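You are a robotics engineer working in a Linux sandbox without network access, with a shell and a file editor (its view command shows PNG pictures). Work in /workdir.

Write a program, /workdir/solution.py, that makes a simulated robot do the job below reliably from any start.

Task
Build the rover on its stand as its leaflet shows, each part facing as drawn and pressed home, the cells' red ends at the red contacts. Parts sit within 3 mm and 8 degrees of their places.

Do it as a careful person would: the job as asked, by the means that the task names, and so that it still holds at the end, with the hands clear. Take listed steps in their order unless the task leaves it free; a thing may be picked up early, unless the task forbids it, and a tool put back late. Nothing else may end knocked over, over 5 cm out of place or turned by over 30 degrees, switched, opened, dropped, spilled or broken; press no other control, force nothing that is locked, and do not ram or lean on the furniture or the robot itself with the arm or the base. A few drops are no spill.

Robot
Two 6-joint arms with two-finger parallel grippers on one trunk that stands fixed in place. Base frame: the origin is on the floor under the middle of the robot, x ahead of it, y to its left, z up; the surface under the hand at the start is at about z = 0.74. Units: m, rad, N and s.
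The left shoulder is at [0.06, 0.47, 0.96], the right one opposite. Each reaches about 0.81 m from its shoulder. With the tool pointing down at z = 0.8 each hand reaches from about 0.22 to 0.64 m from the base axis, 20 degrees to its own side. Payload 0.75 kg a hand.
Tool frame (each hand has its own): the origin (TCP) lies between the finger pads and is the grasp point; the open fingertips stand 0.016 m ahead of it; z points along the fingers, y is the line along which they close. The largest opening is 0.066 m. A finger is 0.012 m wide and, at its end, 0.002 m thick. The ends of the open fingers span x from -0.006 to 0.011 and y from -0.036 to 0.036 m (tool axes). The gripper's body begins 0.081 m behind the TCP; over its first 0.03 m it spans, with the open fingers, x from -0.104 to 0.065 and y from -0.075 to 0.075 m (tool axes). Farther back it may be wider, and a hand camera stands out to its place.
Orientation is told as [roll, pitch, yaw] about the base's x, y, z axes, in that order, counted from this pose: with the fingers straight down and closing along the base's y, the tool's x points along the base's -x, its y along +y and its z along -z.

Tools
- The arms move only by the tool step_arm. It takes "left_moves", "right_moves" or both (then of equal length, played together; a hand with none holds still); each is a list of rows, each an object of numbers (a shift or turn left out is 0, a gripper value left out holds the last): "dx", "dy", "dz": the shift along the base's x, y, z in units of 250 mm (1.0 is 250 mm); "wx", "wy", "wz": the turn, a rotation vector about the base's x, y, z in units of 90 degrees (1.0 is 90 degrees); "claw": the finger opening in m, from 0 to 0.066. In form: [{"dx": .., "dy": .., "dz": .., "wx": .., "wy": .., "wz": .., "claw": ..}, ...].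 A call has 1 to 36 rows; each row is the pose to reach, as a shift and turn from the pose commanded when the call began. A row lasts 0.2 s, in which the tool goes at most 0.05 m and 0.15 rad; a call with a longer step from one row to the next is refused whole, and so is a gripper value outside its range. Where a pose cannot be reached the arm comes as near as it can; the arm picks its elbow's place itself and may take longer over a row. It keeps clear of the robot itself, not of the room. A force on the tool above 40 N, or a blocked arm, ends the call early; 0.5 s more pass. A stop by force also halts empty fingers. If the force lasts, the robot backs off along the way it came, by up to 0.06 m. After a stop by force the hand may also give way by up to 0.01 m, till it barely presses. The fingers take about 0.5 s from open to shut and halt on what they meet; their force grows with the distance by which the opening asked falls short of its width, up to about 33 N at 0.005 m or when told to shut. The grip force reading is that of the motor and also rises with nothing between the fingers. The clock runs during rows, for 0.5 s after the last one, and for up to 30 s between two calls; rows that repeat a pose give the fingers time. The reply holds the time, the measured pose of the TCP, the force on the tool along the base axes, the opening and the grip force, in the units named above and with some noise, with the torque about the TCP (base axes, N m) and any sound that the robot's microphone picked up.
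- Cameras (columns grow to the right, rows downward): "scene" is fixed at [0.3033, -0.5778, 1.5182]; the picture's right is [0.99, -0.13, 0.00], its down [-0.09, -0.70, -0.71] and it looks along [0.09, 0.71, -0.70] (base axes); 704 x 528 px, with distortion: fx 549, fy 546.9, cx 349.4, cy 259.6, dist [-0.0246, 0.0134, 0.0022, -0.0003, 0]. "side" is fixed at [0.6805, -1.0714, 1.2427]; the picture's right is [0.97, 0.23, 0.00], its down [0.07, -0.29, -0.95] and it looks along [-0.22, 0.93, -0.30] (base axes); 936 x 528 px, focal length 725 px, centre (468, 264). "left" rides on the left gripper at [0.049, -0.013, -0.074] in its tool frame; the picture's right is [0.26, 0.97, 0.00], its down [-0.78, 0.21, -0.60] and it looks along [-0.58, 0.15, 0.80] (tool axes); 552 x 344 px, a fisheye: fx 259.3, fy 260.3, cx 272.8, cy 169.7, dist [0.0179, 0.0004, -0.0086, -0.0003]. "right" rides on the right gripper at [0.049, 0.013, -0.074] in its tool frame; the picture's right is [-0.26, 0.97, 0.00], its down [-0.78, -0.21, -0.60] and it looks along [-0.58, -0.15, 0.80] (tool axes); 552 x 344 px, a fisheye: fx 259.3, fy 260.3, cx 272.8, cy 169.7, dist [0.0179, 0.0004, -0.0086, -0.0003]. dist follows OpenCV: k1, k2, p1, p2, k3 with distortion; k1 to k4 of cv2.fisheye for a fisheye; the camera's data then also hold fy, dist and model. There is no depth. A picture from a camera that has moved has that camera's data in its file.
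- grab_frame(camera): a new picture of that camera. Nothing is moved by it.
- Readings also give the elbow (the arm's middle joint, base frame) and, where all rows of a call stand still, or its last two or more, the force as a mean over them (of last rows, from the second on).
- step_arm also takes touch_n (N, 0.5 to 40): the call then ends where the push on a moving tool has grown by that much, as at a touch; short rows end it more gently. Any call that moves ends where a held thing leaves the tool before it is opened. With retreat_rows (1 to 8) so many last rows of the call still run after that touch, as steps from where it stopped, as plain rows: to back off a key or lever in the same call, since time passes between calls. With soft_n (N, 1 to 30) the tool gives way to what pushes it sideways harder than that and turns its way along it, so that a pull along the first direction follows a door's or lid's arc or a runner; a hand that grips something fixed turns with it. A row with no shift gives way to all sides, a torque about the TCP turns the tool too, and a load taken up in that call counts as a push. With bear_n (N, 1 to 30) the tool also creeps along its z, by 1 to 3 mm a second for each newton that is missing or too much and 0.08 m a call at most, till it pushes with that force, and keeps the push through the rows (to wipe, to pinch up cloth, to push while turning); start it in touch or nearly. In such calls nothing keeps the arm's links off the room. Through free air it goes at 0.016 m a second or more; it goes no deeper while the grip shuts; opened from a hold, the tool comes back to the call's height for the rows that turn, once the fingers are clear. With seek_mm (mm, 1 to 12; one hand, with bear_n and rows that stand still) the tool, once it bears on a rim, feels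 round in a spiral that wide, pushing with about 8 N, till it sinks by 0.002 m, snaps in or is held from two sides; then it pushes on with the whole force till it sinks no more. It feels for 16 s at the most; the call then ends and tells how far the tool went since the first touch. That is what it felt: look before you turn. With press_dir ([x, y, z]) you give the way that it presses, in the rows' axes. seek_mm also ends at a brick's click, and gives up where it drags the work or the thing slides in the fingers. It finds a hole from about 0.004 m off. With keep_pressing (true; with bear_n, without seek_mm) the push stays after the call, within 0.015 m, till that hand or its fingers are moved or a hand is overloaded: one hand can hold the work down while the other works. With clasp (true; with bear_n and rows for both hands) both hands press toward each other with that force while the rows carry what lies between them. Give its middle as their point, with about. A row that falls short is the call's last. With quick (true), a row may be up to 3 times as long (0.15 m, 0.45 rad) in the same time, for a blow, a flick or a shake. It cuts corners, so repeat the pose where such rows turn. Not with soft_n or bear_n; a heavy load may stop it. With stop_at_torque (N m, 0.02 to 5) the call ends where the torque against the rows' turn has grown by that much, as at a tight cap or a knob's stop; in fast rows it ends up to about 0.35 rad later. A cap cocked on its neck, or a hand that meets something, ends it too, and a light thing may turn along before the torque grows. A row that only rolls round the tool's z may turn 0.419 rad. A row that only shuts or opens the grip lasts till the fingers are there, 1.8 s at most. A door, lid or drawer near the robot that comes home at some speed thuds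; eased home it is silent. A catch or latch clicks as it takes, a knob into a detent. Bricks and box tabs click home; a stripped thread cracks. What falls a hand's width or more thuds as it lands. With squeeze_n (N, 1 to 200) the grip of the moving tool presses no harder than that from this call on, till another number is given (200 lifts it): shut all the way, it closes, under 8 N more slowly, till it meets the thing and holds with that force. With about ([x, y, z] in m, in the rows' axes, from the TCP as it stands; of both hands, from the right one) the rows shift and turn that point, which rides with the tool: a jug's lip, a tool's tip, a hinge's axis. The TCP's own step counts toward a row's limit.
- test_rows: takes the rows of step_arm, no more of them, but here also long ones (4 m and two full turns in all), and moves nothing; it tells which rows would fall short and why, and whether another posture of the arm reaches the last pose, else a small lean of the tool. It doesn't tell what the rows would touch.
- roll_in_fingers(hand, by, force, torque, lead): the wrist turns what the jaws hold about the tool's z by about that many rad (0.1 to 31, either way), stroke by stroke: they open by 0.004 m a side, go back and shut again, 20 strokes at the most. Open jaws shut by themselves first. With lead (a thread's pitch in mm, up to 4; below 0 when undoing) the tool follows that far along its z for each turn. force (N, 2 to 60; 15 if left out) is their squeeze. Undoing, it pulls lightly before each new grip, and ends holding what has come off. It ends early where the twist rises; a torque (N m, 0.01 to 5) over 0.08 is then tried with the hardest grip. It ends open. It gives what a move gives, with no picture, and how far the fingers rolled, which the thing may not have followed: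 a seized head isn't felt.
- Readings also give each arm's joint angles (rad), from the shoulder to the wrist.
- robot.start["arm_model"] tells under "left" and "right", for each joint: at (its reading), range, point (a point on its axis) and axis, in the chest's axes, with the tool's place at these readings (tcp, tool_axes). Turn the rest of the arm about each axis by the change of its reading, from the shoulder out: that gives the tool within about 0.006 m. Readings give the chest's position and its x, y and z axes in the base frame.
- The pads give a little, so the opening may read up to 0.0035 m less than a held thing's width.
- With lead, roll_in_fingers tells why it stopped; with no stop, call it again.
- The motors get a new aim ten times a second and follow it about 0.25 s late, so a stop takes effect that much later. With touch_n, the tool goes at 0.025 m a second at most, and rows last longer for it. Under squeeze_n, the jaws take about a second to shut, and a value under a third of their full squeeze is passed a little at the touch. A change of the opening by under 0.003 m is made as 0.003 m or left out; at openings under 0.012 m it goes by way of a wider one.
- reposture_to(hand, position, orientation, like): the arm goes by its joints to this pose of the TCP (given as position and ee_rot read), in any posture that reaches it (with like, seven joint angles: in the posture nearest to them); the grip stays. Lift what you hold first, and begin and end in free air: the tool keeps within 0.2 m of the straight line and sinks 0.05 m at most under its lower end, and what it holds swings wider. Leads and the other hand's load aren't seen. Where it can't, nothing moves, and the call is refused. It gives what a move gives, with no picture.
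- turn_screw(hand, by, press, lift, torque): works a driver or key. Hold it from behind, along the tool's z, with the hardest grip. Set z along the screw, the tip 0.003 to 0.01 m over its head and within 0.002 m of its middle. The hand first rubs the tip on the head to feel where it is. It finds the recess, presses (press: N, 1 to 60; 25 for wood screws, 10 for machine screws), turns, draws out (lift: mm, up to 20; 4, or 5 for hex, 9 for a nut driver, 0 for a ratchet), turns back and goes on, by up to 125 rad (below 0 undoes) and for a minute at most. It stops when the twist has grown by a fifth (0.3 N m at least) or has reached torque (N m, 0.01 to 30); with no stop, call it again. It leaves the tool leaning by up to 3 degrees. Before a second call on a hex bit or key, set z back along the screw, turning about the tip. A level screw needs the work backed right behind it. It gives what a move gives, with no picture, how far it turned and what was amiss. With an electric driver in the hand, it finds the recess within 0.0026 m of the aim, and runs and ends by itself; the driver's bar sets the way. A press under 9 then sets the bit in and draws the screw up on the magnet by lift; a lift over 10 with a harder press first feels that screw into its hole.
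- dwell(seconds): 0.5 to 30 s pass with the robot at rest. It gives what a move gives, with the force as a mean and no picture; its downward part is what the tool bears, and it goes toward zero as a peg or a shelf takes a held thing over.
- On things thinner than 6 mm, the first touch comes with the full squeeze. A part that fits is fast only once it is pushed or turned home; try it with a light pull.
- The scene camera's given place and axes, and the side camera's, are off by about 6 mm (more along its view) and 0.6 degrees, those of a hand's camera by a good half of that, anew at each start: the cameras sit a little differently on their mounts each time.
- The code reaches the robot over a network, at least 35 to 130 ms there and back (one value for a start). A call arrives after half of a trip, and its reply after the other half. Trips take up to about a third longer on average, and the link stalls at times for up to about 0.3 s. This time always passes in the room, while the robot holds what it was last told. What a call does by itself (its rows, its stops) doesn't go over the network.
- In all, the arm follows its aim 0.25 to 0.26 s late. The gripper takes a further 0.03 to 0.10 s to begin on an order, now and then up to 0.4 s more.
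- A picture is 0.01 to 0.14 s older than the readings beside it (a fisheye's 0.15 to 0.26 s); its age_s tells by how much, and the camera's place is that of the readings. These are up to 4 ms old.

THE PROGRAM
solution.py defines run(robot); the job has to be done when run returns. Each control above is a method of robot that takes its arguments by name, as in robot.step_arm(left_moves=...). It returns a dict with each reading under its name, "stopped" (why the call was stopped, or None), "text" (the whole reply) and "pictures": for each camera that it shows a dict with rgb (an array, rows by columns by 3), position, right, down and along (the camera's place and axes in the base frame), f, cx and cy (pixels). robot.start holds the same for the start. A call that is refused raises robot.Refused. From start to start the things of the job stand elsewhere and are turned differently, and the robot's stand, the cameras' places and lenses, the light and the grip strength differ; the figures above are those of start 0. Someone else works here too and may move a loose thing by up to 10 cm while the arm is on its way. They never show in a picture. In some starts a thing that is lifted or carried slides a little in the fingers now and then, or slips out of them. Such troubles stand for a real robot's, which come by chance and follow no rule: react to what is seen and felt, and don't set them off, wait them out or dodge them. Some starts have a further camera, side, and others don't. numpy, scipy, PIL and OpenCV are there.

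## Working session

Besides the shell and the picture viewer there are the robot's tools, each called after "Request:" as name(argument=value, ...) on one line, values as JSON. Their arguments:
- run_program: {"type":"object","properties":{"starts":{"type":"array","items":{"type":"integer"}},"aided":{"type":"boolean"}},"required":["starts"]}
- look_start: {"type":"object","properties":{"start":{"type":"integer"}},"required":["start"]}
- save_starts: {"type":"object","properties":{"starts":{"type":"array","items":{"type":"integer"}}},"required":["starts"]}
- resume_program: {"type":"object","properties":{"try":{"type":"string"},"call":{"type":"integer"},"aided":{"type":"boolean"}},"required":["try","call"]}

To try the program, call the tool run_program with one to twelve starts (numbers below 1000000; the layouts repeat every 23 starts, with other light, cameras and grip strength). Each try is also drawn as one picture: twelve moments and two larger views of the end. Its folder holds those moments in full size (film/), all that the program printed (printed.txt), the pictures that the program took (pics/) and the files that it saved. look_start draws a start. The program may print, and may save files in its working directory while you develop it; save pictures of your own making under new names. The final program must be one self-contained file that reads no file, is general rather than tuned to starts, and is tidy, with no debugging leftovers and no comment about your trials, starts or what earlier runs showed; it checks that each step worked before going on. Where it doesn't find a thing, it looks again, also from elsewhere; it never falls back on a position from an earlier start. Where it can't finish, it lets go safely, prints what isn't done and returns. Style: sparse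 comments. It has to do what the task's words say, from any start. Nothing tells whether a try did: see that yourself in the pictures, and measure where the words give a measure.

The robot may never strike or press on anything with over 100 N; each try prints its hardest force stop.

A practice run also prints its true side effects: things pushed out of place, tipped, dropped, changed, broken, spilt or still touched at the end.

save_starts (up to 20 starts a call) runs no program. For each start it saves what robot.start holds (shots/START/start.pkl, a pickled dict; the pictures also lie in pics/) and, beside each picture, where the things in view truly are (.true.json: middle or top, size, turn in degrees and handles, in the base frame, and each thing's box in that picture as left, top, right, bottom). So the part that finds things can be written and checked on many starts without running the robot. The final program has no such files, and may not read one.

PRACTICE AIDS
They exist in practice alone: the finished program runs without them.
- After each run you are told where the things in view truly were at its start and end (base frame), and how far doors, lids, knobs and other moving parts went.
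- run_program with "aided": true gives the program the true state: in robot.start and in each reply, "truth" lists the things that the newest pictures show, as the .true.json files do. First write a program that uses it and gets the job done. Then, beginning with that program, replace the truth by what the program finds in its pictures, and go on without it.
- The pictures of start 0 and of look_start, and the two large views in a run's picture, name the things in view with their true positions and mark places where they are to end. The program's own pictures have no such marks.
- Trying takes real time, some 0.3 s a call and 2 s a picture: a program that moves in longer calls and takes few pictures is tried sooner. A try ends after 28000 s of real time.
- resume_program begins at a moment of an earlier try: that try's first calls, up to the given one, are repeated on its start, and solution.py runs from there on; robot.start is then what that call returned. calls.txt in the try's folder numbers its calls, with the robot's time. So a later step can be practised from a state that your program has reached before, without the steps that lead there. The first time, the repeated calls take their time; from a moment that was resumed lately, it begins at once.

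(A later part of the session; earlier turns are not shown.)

```bash
cd /workdir; sed -n '97,$p' src/i_plan.py
```

```text
        """Grasps with which the other arm could take the part over: costs, indices and poses in the part's frame."""
        taker, grasps, symmetries = self.bench.other(arm), self.grasps, self.kind.symmetries
        index = grasps.best(self.worth(taker), 600 // len(symmetries))
        index = np.union1d(index, np.argsort(self.worth(taker))[:600 // len(symmetries)])
        Gs, index = (symmetries @ grasps.Ts[index, None]).reshape(-1, 4, 4), index.repeat(len(symmetries))
        facing = Gs[:, :3, 2] @ G[:3, 2]
        cost = HANDOVER + self.worth(taker)[index] + 1.5 * (1 + facing) ** 2
        keep = np.flatnonzero(np.isfinite(cost) & (facing < 0.3) & ~self.kind.edgewise(Gs))
        keep = keep[np.argsort(cost[keep])[:450]]
        mine, sizes = hand_at(np.array([G, G]), np.array([width - 2, width + RELEASE]), arm.side)
        room = sphere_gap(*hand_at(Gs[keep], grasps.widths[index[keep]] + OPEN / 2, taker.side), mine.reshape(-1, 3), np.tile(sizes, 2) + 2)
        # Jaws that close the same way must not reach in between each other.
        mine, sizes = hand_at(G, np.array(0.0), arm.side)
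        nested = (np.abs(Gs[keep, :3, 1] @ G[:3, 1]) > 0.6) & (sphere_gap(*hand_at(Gs[keep], np.array(0.0), taker.side), mine, sizes) < 3)
        cost = cost[keep] + tightness(~nested * room / 3)
        order = np.argsort(cost)[:np.isfinite(cost).sum()]
        return cost[order], index[keep[order]], Gs[keep[order]]

    def lying_value(self):
        return RELAY + min((self.worth(arm) + self.grasps.laying).min() for arm in self.values)

    def sweep(self, favourites):
        """Allows for one more regrasp."""
        lying, updates = self.lying_value(), {}
        for arm, values in self.values.items():
            updates[arm] = np.minimum(values, lying + self.grasps.laying)
            spread = self.grasps.best(self.grasps.costs + self.grasps.laying, 24)
            for k in np.union1d(self.grasps.best(favourites[arm], 24), spread):
                if updates[arm][k] > HANDOVER + self.worth(self.bench.other(arm)).min():
                    updates[arm][k] = self.takers(arm, self.grasps.Ts[k], self.grasps.widths[k])[0].min(initial=updates[arm][k])
        self.values, self.sweeps = updates, self.sweeps + 1

    def reaching(self, arm, Ts, widths, opening):
        """What it costs to bring the open fingers from the standoff to each tool pose, and to lift them from there."""
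        obstacles, widths = self.bench.obstacles(self.part), np.broadcast_to(widths, Ts.shape[:-2])
        cost = hardship(arm, Ts, widths, opening, obstacles, [25 * EZ], leeway=self.bench.leeway)
        for share in (1, 0.4):
            ok = np.isfinite(cost)
            cost[ok] += 0.2 * hardship(arm, Ts[ok] @ pose(share * BACK[:3, 3]), widths[ok] + opening, 0, obstacles, leeway=self.bench.leeway)
        ok = np.isfinite(cost)
        cost[ok] += 4 * (clearance(obstacles, *hand_at(pose(25 * EZ) @ Ts[ok], widths[ok], arm.side), 3) < 1)
        return cost

    def picking(self, arm, T, index, skew=(0, 0)):
        """What it costs to take the part from pose T with these grasps, in each of its like poses."""
        Ts = skewed(T @ self.kind.symmetries @ self.grasps.Ts[index, None], skew)
        widths, opening = np.broadcast_to(self.grasps.widths[index, None], Ts.shape[:2]), OPEN + 0.3 * np.abs(skew).sum()
        cost = self.reaching(arm, Ts, widths, opening)
        if any(skew):
            ok = np.isfinite(cost)
            cost[ok] += misfit([(self.part.shape, T)], Ts[ok], widths[ok], opening)
        return cost + 1 + Ts[..., 2, 2] + SKEW * np.abs(skew) @ (1, 1.5)

    def hidden(self, arm, T):
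        """The share of the part that the hand's camera can't see from the standoff of a tool pose."""
        eye = (T @ BACK @ arm.mount)[:3, 3]
        sight = apply(self.part.T, self.kind.skin) - eye
        return np.mean(cast(self.bench.bodies(self.part), eye, unit(sight))[0] < length(sight) - 3)

    def picks(self):
        """The ways to pick the part up, best first: cost, arm, grasp, its width and its skew."""
        everything, found = np.arange(len(self.grasps.Ts)), []
        for skews in SKEWS:
            if min((cost.min() for *_, cost in found), default=np.inf) > 3:
                found += [(arm, skew, self.picking(arm, self.part.T, everything, skew)) for arm in self.values for skew in skews]
        favourites = {arm: np.min([cost.min(1) for other, _, cost in found if other is arm], 0) + self.grasps.costs for arm in self.values}
        least = min(favourites[arm].min() for arm in self.values) + min(self.worth(arm).min() for arm in self.values)
        while self.sweeps < 3 and min((favourites[arm] + self.values[arm]).min() for arm in self.values) > least + RELAY * (self.sweeps + 1) + 3 * self.sweeps:
            self.sweep(favourites)
        ways = []
        for arm, skew, cost in found:
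            # A grasp with no known way onward still gets the part out to where it can be laid down.
            total = cost + np.minimum(self.worth(arm), self.grasps.costs + DETOUR)[:, None]
            for k in self.grasps.best(total.min(1), 12):
                for like in np.argsort(total[k])[:np.isfinite(total[k]).sum()][:7:3]:
                    ways.append((total[k, like], arm, self.kind.symmetries[like] @ self.grasps.Ts[k], self.grasps.widths[k], skew))
        ways = [(cost + 8 * self.hidden(arm, skewed(self.part.T @ G, skew)) ** 2, arm, G, width, skew)
                for cost, arm, G, width, skew in sorted(ways, key=lambda way: way[0])[:60]]
        return sorted(ways, key=lambda way: way[0])

    def meetings(self, arm, G, width):
        """Poses of the part in the air at which the other arm can take it, with that arm's grasp; best first."""
        taker, obstacles, found = self.bench.other(arm), self.bench.obstacles(self.part), []
        costs, index, Gs = self.takers(arm, G, width)
        middle = (arm.chain.shoulder + taker.chain.shoulder) / 2 * (1, 1, 0)
        Ts = poses(middle + RANDOM.uniform((230, -200, 70), (480, 200, 240), (6000, 3)), Rotation.random(6000, random_state=RANDOM).as_matrix())
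        risk, Ts = Ts[:, 2, 3] / 150 + overhang(Ts[:, :3, 3]).clip(0) / 12, Ts @ pose(-apply(G, PAD))
        own = arm.strain(Ts @ G)[1] + risk
        Ts, own = Ts[np.isfinite(own)], own[np.isfinite(own)]
        for k in np.sort(np.unique(self.grasps.family[index], return_index=True)[1])[:6]:
            wide = self.grasps.widths[index[k]]
            cost = costs[k] + own + taker.strain(Ts @ Gs[k])[1] + taker.strain(Ts @ Gs[k] @ BACK)[1]
            some = np.argsort(cost)[:min(60, np.isfinite(cost).sum())]
            for hand, grasp, gap in ((arm, G, width), (taker, Gs[k], wide)):
                centres, radii = hand_at(Ts[some] @ grasp, gap + OPEN, hand.side)
                cost[some] += tightness(clearance(obstacles, centres, radii + 25) / 10) + hardship(hand, Ts[some] @ grasp @ BACK, gap, OPEN, obstacles)
            found += [(cost[j], Ts[j], Gs[k], wide) for j in some if np.isfinite(cost[j])]
        return sorted(found, key=lambda way: way[0])

    def lay_downs(self, arm, G, width, flat=True):
        """Costs of leaving the part on a free spot of the mat, on its safe side or on any, and these poses."""
        kind, things, heights = self.kind, self.things(), np.outer((4, 40), EZ)
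        spots = RANDOM.uniform((-175, -375, 0), (250, 375, 0), (6000, 3))
        spots = spots[clearance(things, spots[:, None] + heights, np.ones(2), 40) > np.median(kind.shape.half) + 6]
        spots = np.resize(spots, (6000, 3))
        R = np.resize(kind.lying[:3, :3] if flat else kind.rests, (len(spots), 3, 3))
        R = about(2, RANDOM.uniform(0, 2 * np.pi, len(R))) @ R @ RANDOM.choice(kind.symmetries, len(R))[:, :3, :3]
        if not flat:
            R[1::3] = Rotation.random(len(R[1::3]), random_state=RANDOM).as_matrix()
        Ts = kind.laid(R, spots)
        lifts = RANDOM.choice((0, 2.5), len(Ts))
        cost = lifts / 2 + self.reaching(arm, poses(Ts[:, :3, 3] + np.outer(lifts, EZ), Ts[:, :3, :3]) @ G, width, OPEN)
        cost += np.maximum(np.abs(spots[:, :2] - (20, 0)) - (140, 290), 0).sum(1) / 30
        cost += (np.maximum(self.bench.remoteness(spots) - 570, 0) / 28) ** 2
        cost += (not flat) * ((Ts[:, 2, :3] @ kind.centre + Ts[:, 2, 3]) / 3 + 3 * kind.unrest(Ts))
        cost, Ts = cost[np.isfinite(cost)][:1500], Ts[np.isfinite(cost)][:1500]
        if not len(Ts):
            return cost, Ts
        shadows = (kind.skin @ Ts[:, :3, :3].transpose(0, 2, 1) + Ts[:, None, :3, 3]) * (1, 1, 0)
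        room = np.min([clearance(things, shadows + height, np.ones(len(kind.skin)), 20) for height in heights], 0)
        on_mat = (shadows[..., 0] > -188).all(1) & (np.abs(shadows[..., 1]) < 388).all(1)
        cost += np.where(on_mat & (room > 6), (20 - room) / 6, np.inf)
        for height in (0, 30):
            cost += (15 - clearance(things, *hand_at(pose(height * EZ) @ Ts @ G, np.full(len(Ts), width), arm.side), 15)) / 10
        best = np.argsort(cost)[:min(400, np.isfinite(cost).sum())]
        return cost[best], Ts[best]

    def relays(self, arm, G, width):
        """Poses on the mat in which to leave the part for a better grasp, with their costs; best first."""
        cost, Ts = self.lay_downs(arm, G, width)
        onward = np.full(len(Ts), np.inf)
        for taker in self.values:
            index = self.grasps.best(self.worth(taker) + self.grasps.laying, 12)
            tools = Ts[:, None, None] @ self.kind.symmetries @ self.grasps.Ts[index, None]
            rough = taker.strain(tools)[1] + 2 * (1 + tools[..., 2, 2]) + np.where(tools[..., 2, 2] < -0.6, 0, np.inf)
            rough = (rough.min(2) + self.worth(taker)[index]).min(1, initial=np.inf)
            for j in np.argsort(cost + rough)[:min(12, np.isfinite(rough).sum())]:
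                onward[j] = min(onward[j], (self.picking(taker, Ts[j], index).min(1) + self.worth(taker)[index]).min())
        cost = RELAY + cost + onward
        return [(cost[j], Ts[j]) for j in np.argsort(cost)[:np.isfinite(cost).sum()]]


class Seating(Plan):
    """The goals are the part's like poses in its seat."""

    def __init__(self, bench, part, seat):
        self.seat, self.goals = seat, part.kind.symmetries
        super().__init__(bench, part)

    def ending(self, arm, Gs, widths, slack=0.0):
        seat, goal = self.seat, self.bench.rover @ self.seat.T
        Ts = goal @ self.goals @ Gs[:, None]
        reach = Ts[..., :3, :3] @ PAD + Ts[..., :3, 3] - apply(goal, self.kind.tip)
        moment, lean = np.cross(reach, seat.push), np.arccos(np.clip(Ts[..., :3, 2] @ seat.push, -1, 1))
        cost = (0.1 * np.abs((moment * Ts[..., :3, 1]).sum(-1)) + 0.04 * length(moment) + (lean / (48 * DEG)) ** 2
                + 0.03 * np.maximum(np.abs(reach @ seat.push) - 30, 0) + unsteadiness(self.bench.other(arm), seat))
        if not self.kind.round:
            # A camera that looks straight down the part can't tell how it leans.
            sight = unit(apply(goal, self.kind.tip) - (Ts @ arm.mount)[..., :3, 3])
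            cost += 2 * np.exp(-(np.arccos(np.clip(sight @ seat.push, -1, 1)) / (18 * DEG)) ** 2)
        obstacles, leeway, widths = self.bench.obstacles(self.part), self.bench.leeway / 2, np.broadcast_to(widths[:, None], cost.shape)
        shifts = [-(seat.depth + 25) * seat.push, (10 - 15 * seat.push[2]) * seat.push]
        cost += hardship(arm, Ts, widths, RELEASE, obstacles, shifts, slack, leeway)
        for share in (1, 0.5):
            ok = np.isfinite(cost)
            cost[ok] += 0.1 * hardship(arm, pose(share * shifts[0]) @ Ts[ok], widths[ok], 0, obstacles, (), slack - share, leeway)
        return cost


class Raking(Plan):
    """The goals are strokes in which a long part, stood on end, pushes another one to where it is easier to take."""

    def __init__(self, bench, stick, part):
        self.bench, self.part, self.goals, self.costs = bench, stick, [], []
        things = self.things(part)
        ways = [distance * rot(angle * DEG * EZ)[:, 0] for angle in range(0, 360, 15) for distance in (40, 70, 100, 130)]
        for cost, way in sorted(((self.pushing(part, things, way), way) for way in ways), key=lambda pair: pair[0]):
            if cost < np.inf and len(self.goals) < 80 and all(length(way - other) > 40 for _, other in self.goals):
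                for extra, T in self.stances(part, things, way):
                    self.goals.append((T, way))
                    self.costs.append(cost + extra)
        if not self.goals:
            raise Trouble(f"the {part.name} can't be raked in")
        super().__init__(bench, stick)

    def pushing(self, part, things, way):
        """What it costs to have a part pushed this way: less where it ends near the robot and far from other things."""
        skin, end = apply(part.T, part.skin) - self.bench.sunk(part) * EZ, part.middle + way
        shifts = [way + 45 * EZ] + [share * way + 2.5 * EZ for share in np.linspace(1, 15 / length(way), 10)]
        room, remoteness = clearance(things, skin + np.array(shifts)[:, None], np.ones(len(skin)), 40), self.bench.remoteness(end)
        if room.min() < 0 or (np.abs(end[:2] - (50, 0)) > (220, 390)).any() or remoteness > max(self.bench.remoteness(part.middle) - 15, 620):
            return np.inf
        return max(remoteness - 600, 0) / 12 + 60 / (room[:2].min() + 5) + length(way) / 100

    def stances(self, part, things, way):
        """Costs and poses of the stick behind a part from which it is free to go that way."""
        shape, heading = self.part.shape, swing(EX, unit(way + 0.01 * EY))
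        skin, centre = apply(part.T, part.skin) - self.bench.sunk(part) * EZ, apply(part.T, part.kind.centre) * (1, 1, 0)
        behind, axis = ((centre - skin) @ unit(way)).max() + STROKE_GAP, np.eye(3)[shape.half.argmax()]
        path = np.linspace(0, 1, 10)[:, None, None] * (way + STROKE_GAP * unit(way)) + 4 * EZ
        for foot, spin, tilt in itertools.product((-axis, axis), range(4), (0, 25)):
            R = rot(-tilt * DEG * EY) @ heading @ rot(spin * np.pi / 2 * EZ) @ swing(foot, -EZ)
            points = shape.points @ R.T
            sole = points[points[:, 2] < points[:, 2].min() + 8] @ heading
            toe = heading @ (sole[:, 0].max() + behind, (sole[:, 1].min() + sole[:, 1].max()) / 2, sole[:, 2].min())
            for floor in (0, PLATE)[:1 + (skin[:, 2].max() > 2 * PLATE + 1)]:
                T = pose(centre + floor * EZ - toe, R)
                if clearance(things, apply(T, self.part.skin) + path, np.ones(len(self.part.skin)), 8).min() > 3:
                    yield 15 / np.ptp(sole[:, 1]) + tilt / 25 + floor / 3, T
                    break

    def ending(self, arm, Gs, widths, slack=0.0):
        starts, ways = map(np.array, zip(*self.goals))
        cost = np.tile(self.costs, (len(Gs), 1))
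        for share in (0, 1.1, 0.5):
            g, k = np.nonzero(np.isfinite(cost))
            Ts = poses(starts[k, :3, 3] + share * ways[k], starts[k, :3, :3]) @ Gs[g]
            # A stick may lean a little, which stretches the reach.
            Ts[:, :3, 3] += 4 * slack * unit(arm.chain.shoulder - Ts[:, :3, 3])
            cost[g, k] += hardship(arm, Ts, widths[g], 0, self.bench.obstacles(self.part), [35 * EZ], slack - 3) / 2
        return cost
```

```bash
cd /workdir; grep -l "heard: .*pop" runs/*/dbg.txt; for f in $(grep -l "heard: .*pop" runs/0[12]*/dbg.txt); do echo "== $f"; grep -B3 -A3 "heard: .*pop" $f | cut -c1-150 | head -24; done; cat runs/0[12]*/dbg.txt | grep -o "heard: [a-z ,]*" | sort | uniq -c; awk 'length>130 && !/dbg/' src/*.py | wc -l; awk 'length>120 && !/dbg/' src/*.py | wc -l
```

```text
runs/016_start9/dbg.txt
runs/018_start9/dbg.txt
runs/019_start25/dbg.txt
runs/025_start81/dbg.txt
runs/026_start109/dbg.txt
== runs/016_start9/dbg.txt
1463 c996 p225   eased [-0.7 -0.4 -1.2] push 2.1 [-2.2 -1.4  2.4]
1469 c1001 p226 slid 2.0
1469 c1003 p228 after scanner True 2 0.53 [-1.3  0.6  0.4] 2.6 w [4.9 6.4]
1469 c1004 p228   ~ stopped in row 3 (left hand): the force on the tool passed its limit at 50 N (the readings are from after the stop); the commanded
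1471 c1004 p228 !! the arm was stopped on its way
1488 c1011 p230 examine bumper [1.6 1.5 1.3] [np.float64(1.4908898602501754)] (np.float64(1.922685186976685), np.float64(0.029553877630571237))
1494 c1014 p231 examine bumper [1.6 1.5 1.3] [np.float64(1.3026394749130763)] (np.float64(1.0545615372983272), np.float64(0.037111656674788066))
== runs/018_start9/dbg.txt
1149 c742 p165   press [ 0.1 -0.2 -0.1] push 15.7 [-6.6 -4.9 16.5] 0
1149 c743 p165   ~ None heard: snap
1150 c743 p165   press [-0.1 -1.  -0.7] push 19.4 [-0.9 -0.5 20.2] 1
1159 c750 p165   ~ None heard: pop
1161 c752 p167 slid -0.4
1161 c753 p168 after scanner True 1 0.16 [0.6 0.9 1.4] 2.4 w [3.1] rss 577
1175 c759 p170 examine bumper [1.8 1.5 1.4] [np.float64(1.477731966677223)] (np.float64(5.37975593300537), np.float64(0.9388042720785119))
== runs/019_start25/dbg.txt
1182 c763 p182 slid -1.2
1182 c765 p184 after range sensor True 1 0.92 [ 0.5 -0.2  0.2] 5.1 w [5.9] rss 595
1187 c767 p184   ~ stopped in row 3 (right hand): the force on the tool passed its limit at 56 N (the readings are from after the stop); the commanded
1188 c768 p184   ~ stopped in row 4 (right hand): the force on the tool passed its limit at 55 N (the readings are from after the stop); the commanded
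1195 c772 p186 examine mast [0.8 0.7 0.7] [np.float64(0.6717453537962554)] (np.float64(0.9501803184704036), np.float64(0.081186381997144))
1195 c772 p186 lies mast 298.4 85.9 0
1195 c772 p186 pick mast right cost 7.3 (0, 0) 34.0 [-1.   0.   0.3] [-2.  0. 93.] sunk -0.5 
== runs/025_start81/dbg.txt
 761 c482 p116   press [-0.1  0.1 -0.4] push 13.7 [-2.1 -5.2 13. ] 0
 761 c483 p116   ~ None heard: snap
 762 c483 p116   press [ 0.3  0.1 -0.9] push 17.1 [-1.9 -3.9 16.4] 1
 764 c485 p116   ~ None heard: pop
 769 c486 p116   eyes 205.09949428972305 115.86904609219458
 769 c487 p117 slid 0.1
 769 c488 p118 watch lamp 0.61 gap 12.2 [ 0.2 -0.2  0.2  0.1  0.1 -0.5] 
== runs/026_start109/dbg.txt
 524 c307 p74   press [ 0.1  0.2 -0. ] push 6.1 [-0.8 -2.5  7.8] 0
 524 c308 p74   ~ None heard: snap
 526 c308 p74   press [ 0.2  0.2 -0.7] push 17.2 [ 0.3  1.6 18.9] 1
 527 c310 p74   ~ None heard: pop
 533 c311 p74   eyes 205.63268766154712 88.39252448327797
 533 c312 p75 slid 0.4
 533 c313 p76 watch lamp 0.43 gap 12.6 [ 0.2  0.2 -0.  -0.1  0.4  0.1] 
      3 heard: pop
      2 heard: pop 
   1158 heard: snap
     51 heard: snap 
      5 heard: thud
     15 heard: thud 
      2 heard: thud, thud 
      1 heard: thud, thud, thud
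38
95
```

```bash
cd /workdir; awk 'length>128 && !/dbg/ {print FILENAME":"FNR": "$0}' src/*.py
```

```text
src/d_vis.py:49:                 self.layers[shape, T.tobytes()] = np.flatnonzero(body == 0), d[body == 0].astype(np.float32), c[body == 0].astype(np.int8)
src/d_vis.py:199:             fits.append(np.where((own < 0)[:, None], 0.8 - 0.7 * rival, known / np.maximum(known + 0.5 * rival * (own != other)[:, None], 0.7)))
src/d_vis.py:327:             self.usual = self.usual + (np.minimum(2 * here, 1) * 0.6 + (0.1 if name == "mat" else 0.01)) * density(self.tones, colour)
src/d_vis.py:368:     R = Rotation.from_rotvec((steps[:, :, 1] * turn).reshape(-1, 3)).as_matrix().reshape(len(Ts), copies, 3, 3) @ Ts[:, None, :3, :3]
src/e_arm.py:64:                 errors.append(between(self.chain.forward(q + self.offsets), T) + self.chain.jacobian(q + self.offsets) @ self.offsets)
src/e_arm.py:117:         shoulder = np.array(start["chest position"]) + np.array(start["arm_model"][name]["point"][1]) @ np.array(start["chest axes"])
src/e_arm.py:255:         way = np.r_[0, np.cumsum(np.max([shift / 45, turn / 0.14, np.abs(np.diff(fine, axis=0)).max(1) / 0.2], 0) / pace + 1e-9)]
src/e_arm.py:336:         changes = np.vstack([0.65 * change, change, change + GIVE * (rub * np.c_[np.cos(angles), np.sin(angles)] @ across @ J), change])
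src/f_bench.py:111:         routes += [[begin, rises[0], rises[0] + a, end + b, end, goal] for a in lifts[:3] for b in lifts[:3] for end in (goal, rises[1])]
src/f_bench.py:120:             q = np.vstack([np.linspace(a, b, int((np.abs(b - a) * (40, 40, 30, 15, 15, 8)).max()) + 2) for a, b in zip(route, route[1:])])
src/f_bench.py:122:             if (inner[:, 4] < min(0.2, begin[4])).any() or (inner[:, 2] < min(0.5, begin[2], goal[2])).any() or not within_range(inner):
src/f_bench.py:224:         fit = fit_edges(CHASSIS, T, views, np.linalg.inv(2 * covariance), (8, 5, 3, 2) if doubt > 2.5 else (4, 2), self.rover, 4)
src/f_bench.py:238:         rival = fit_edges(CHASSIS, Ts[score(Ts, 3).argmax()], views, np.linalg.inv(2 * covariance + 4 * JOLT), (8, 5, 3, 2), self.rover, 4)
src/f_bench.py:308:         score = supporter(LEAFLET, [Clues(picture.posed(picture.T, known), np.array([300.0, 0, 130]), 700) for picture in pictures], 2.0)
src/f_bench.py:309:         Ts = np.array([[pose((x, y, 0), rot(EZ * yaw * DEG)) @ LEAFLET_LEAN for x in range(150, 351, 20) for yaw in range(-18, 19, 6)]
src/g_parts.py:86:         Ts = np.concatenate([self.distinct(Ts, 5, size, 15), self.distinct(turned[np.argsort(-score(turned, size))], 4, size, 15)])
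src/g_parts.py:107:         spots = [np.linspace(-1, 1, n) * (h - 3) if n > 1 else [0] for h in (half @ u, half @ v) for n in [min(int(h / 5.5) * 2 + 1, 5)]]
src/g_parts.py:116:         found = poses(pads + centre - R @ PAD, R), np.full(len(R), 2 * half @ closing), cost + 0.12 * back + 1.5 * (1 - overlap), family
src/g_parts.py:140:     "wheel": Kind(wheel(), ("yellow",), EY, [("x", (0, 0, 0), (27.7, 8, 4), 0), ("y", (0, 0, 21), (5.4, 10, 5), 0.5)], 24, EY, True),
src/g_parts.py:156:                                          ("x", (0, 0, 13.5), (2.5, 5, 6.5), 0.8), ("z", (0, 0, 10), (2.5, 5, 10), 1.5)], 2, edge=EZ),
src/g_parts.py:205: SEATS += [Seat("wheel", (x, side * 56.7, 40.7), 12, 7, [(0, side * 9, 7)], -side * EY) for side in (-1, 1) for x in (59.0, -44.5)]
src/h_search.py:24:     return np.mean(picture.inside(pixels) & (sample(picture.backdrop[0], pixels) > np.linalg.norm(points - picture.T[:3, 3], axis=1) - 12))
src/h_search.py:32:         light, shown = picture.tones(sample(picture.smooth, picture.project(spots)))[:, 0], picture.inside(picture.project(spots))
src/h_search.py:54:             shown = picture.inside(pixels) & (sample(picture.backdrop[0], pixels) > reach - 15) & (picture.focal[0] / reach > 0.45)
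src/h_search.py:101:             if views and all(apart(T, other)[0] > 15 for _, other in taken) and kind.scorer(views, spot, 10)(T[None], 3)[0] > FAINTEST:
src/h_search.py:129:         return sorted((part for part in self.parts if part.T is None and not part.holder), key=lambda part: list(KINDS).index(part.name))
src/h_search.py:133:         costs = [self.viewpoints(arm, spot, distance, **wishes)[1][0] + 1.5 * self.parked(arm) + 100 * bool(arm.load) for arm in self.arms]
src/h_search.py:176:                 arm = self.observer(spot, 120 + part.shape.radius, elevation=elevation, unlike=[p.T[:3, 3] for p in views], but=[part])
src/h_search.py:214:             steps = np.c_[Ts[:, :3, :3] @ shape.middle + Ts[:, :3, 3] - middle, Rotation.from_matrix(Ts[:, :3, :3] @ T[:3, :3].T).as_rotvec()]
src/i_plan.py:66:         room = np.minimum(*(sphere_gap(*spheres, *avoid) for spheres in (hand_at(Ts[some], 0.0, arm.side), arm.limb(arm.strain(Ts[some])[0]))))
src/i_plan.py:107:         room = sphere_gap(*hand_at(Gs[keep], grasps.widths[index[keep]] + OPEN / 2, taker.side), mine.reshape(-1, 3), np.tile(sizes, 2) + 2)
src/i_plan.py:110:         nested = (np.abs(Gs[keep, :3, 1] @ G[:3, 1]) > 0.6) & (sphere_gap(*hand_at(Gs[keep], np.array(0.0), taker.side), mine, sizes) < 3)
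src/i_plan.py:135:             cost[ok] += 0.2 * hardship(arm, Ts[ok] @ pose(share * BACK[:3, 3]), widths[ok] + opening, 0, obstacles, leeway=self.bench.leeway)
src/i_plan.py:161:                 found += [(arm, skew, self.picking(arm, self.part.T, everything, skew)) for arm in self.values for skew in skews]
src/i_plan.py:162:         favourites = {arm: np.min([cost.min(1) for other, _, cost in found if other is arm], 0) + self.grasps.costs for arm in self.values}
src/i_plan.py:164:         while self.sweeps < 3 and min((favourites[arm] + self.values[arm]).min() for arm in self.values) > least + RELAY * (self.sweeps + 1) + 3 * self.sweeps:
src/i_plan.py:172:                     ways.append((total[k, like], arm, self.kind.symmetries[like] @ self.grasps.Ts[k], self.grasps.widths[k], skew))
src/i_plan.py:182:         Ts = poses(middle + RANDOM.uniform((230, -200, 70), (480, 200, 240), (6000, 3)), Rotation.random(6000, random_state=RANDOM).as_matrix())
src/i_plan.py:192:                 cost[some] += tightness(clearance(obstacles, centres, radii + 25) / 10) + hardship(hand, Ts[some] @ grasp @ BACK, gap, OPEN, obstacles)
src/i_plan.py:257:         obstacles, leeway, widths = self.bench.obstacles(self.part), self.bench.leeway / 2, np.broadcast_to(widths[:, None], cost.shape)
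src/i_plan.py:262:             cost[ok] += 0.1 * hardship(arm, pose(share * shifts[0]) @ Ts[ok], widths[ok], 0, obstacles, (), slack - share, leeway)
src/i_plan.py:286:         room, remoteness = clearance(things, skin + np.array(shifts)[:, None], np.ones(len(skin)), 40), self.bench.remoteness(end)
src/i_plan.py:287:         if room.min() < 0 or (np.abs(end[:2] - (50, 0)) > (220, 390)).any() or remoteness > max(self.bench.remoteness(part.middle) - 15, 620):
src/j_build.py:100:         seen, score = self.match(part, T, pictures, (2, 0.5, 1.5) if alone else 2.5, (2, 6, 2) if alone else (3, 6, 3), tool[:3, :3])
src/j_build.py:247:         sticks = [other for other in self.parts if other.name in STICKS and other.T is not None and not other.seat and other is not part]
```

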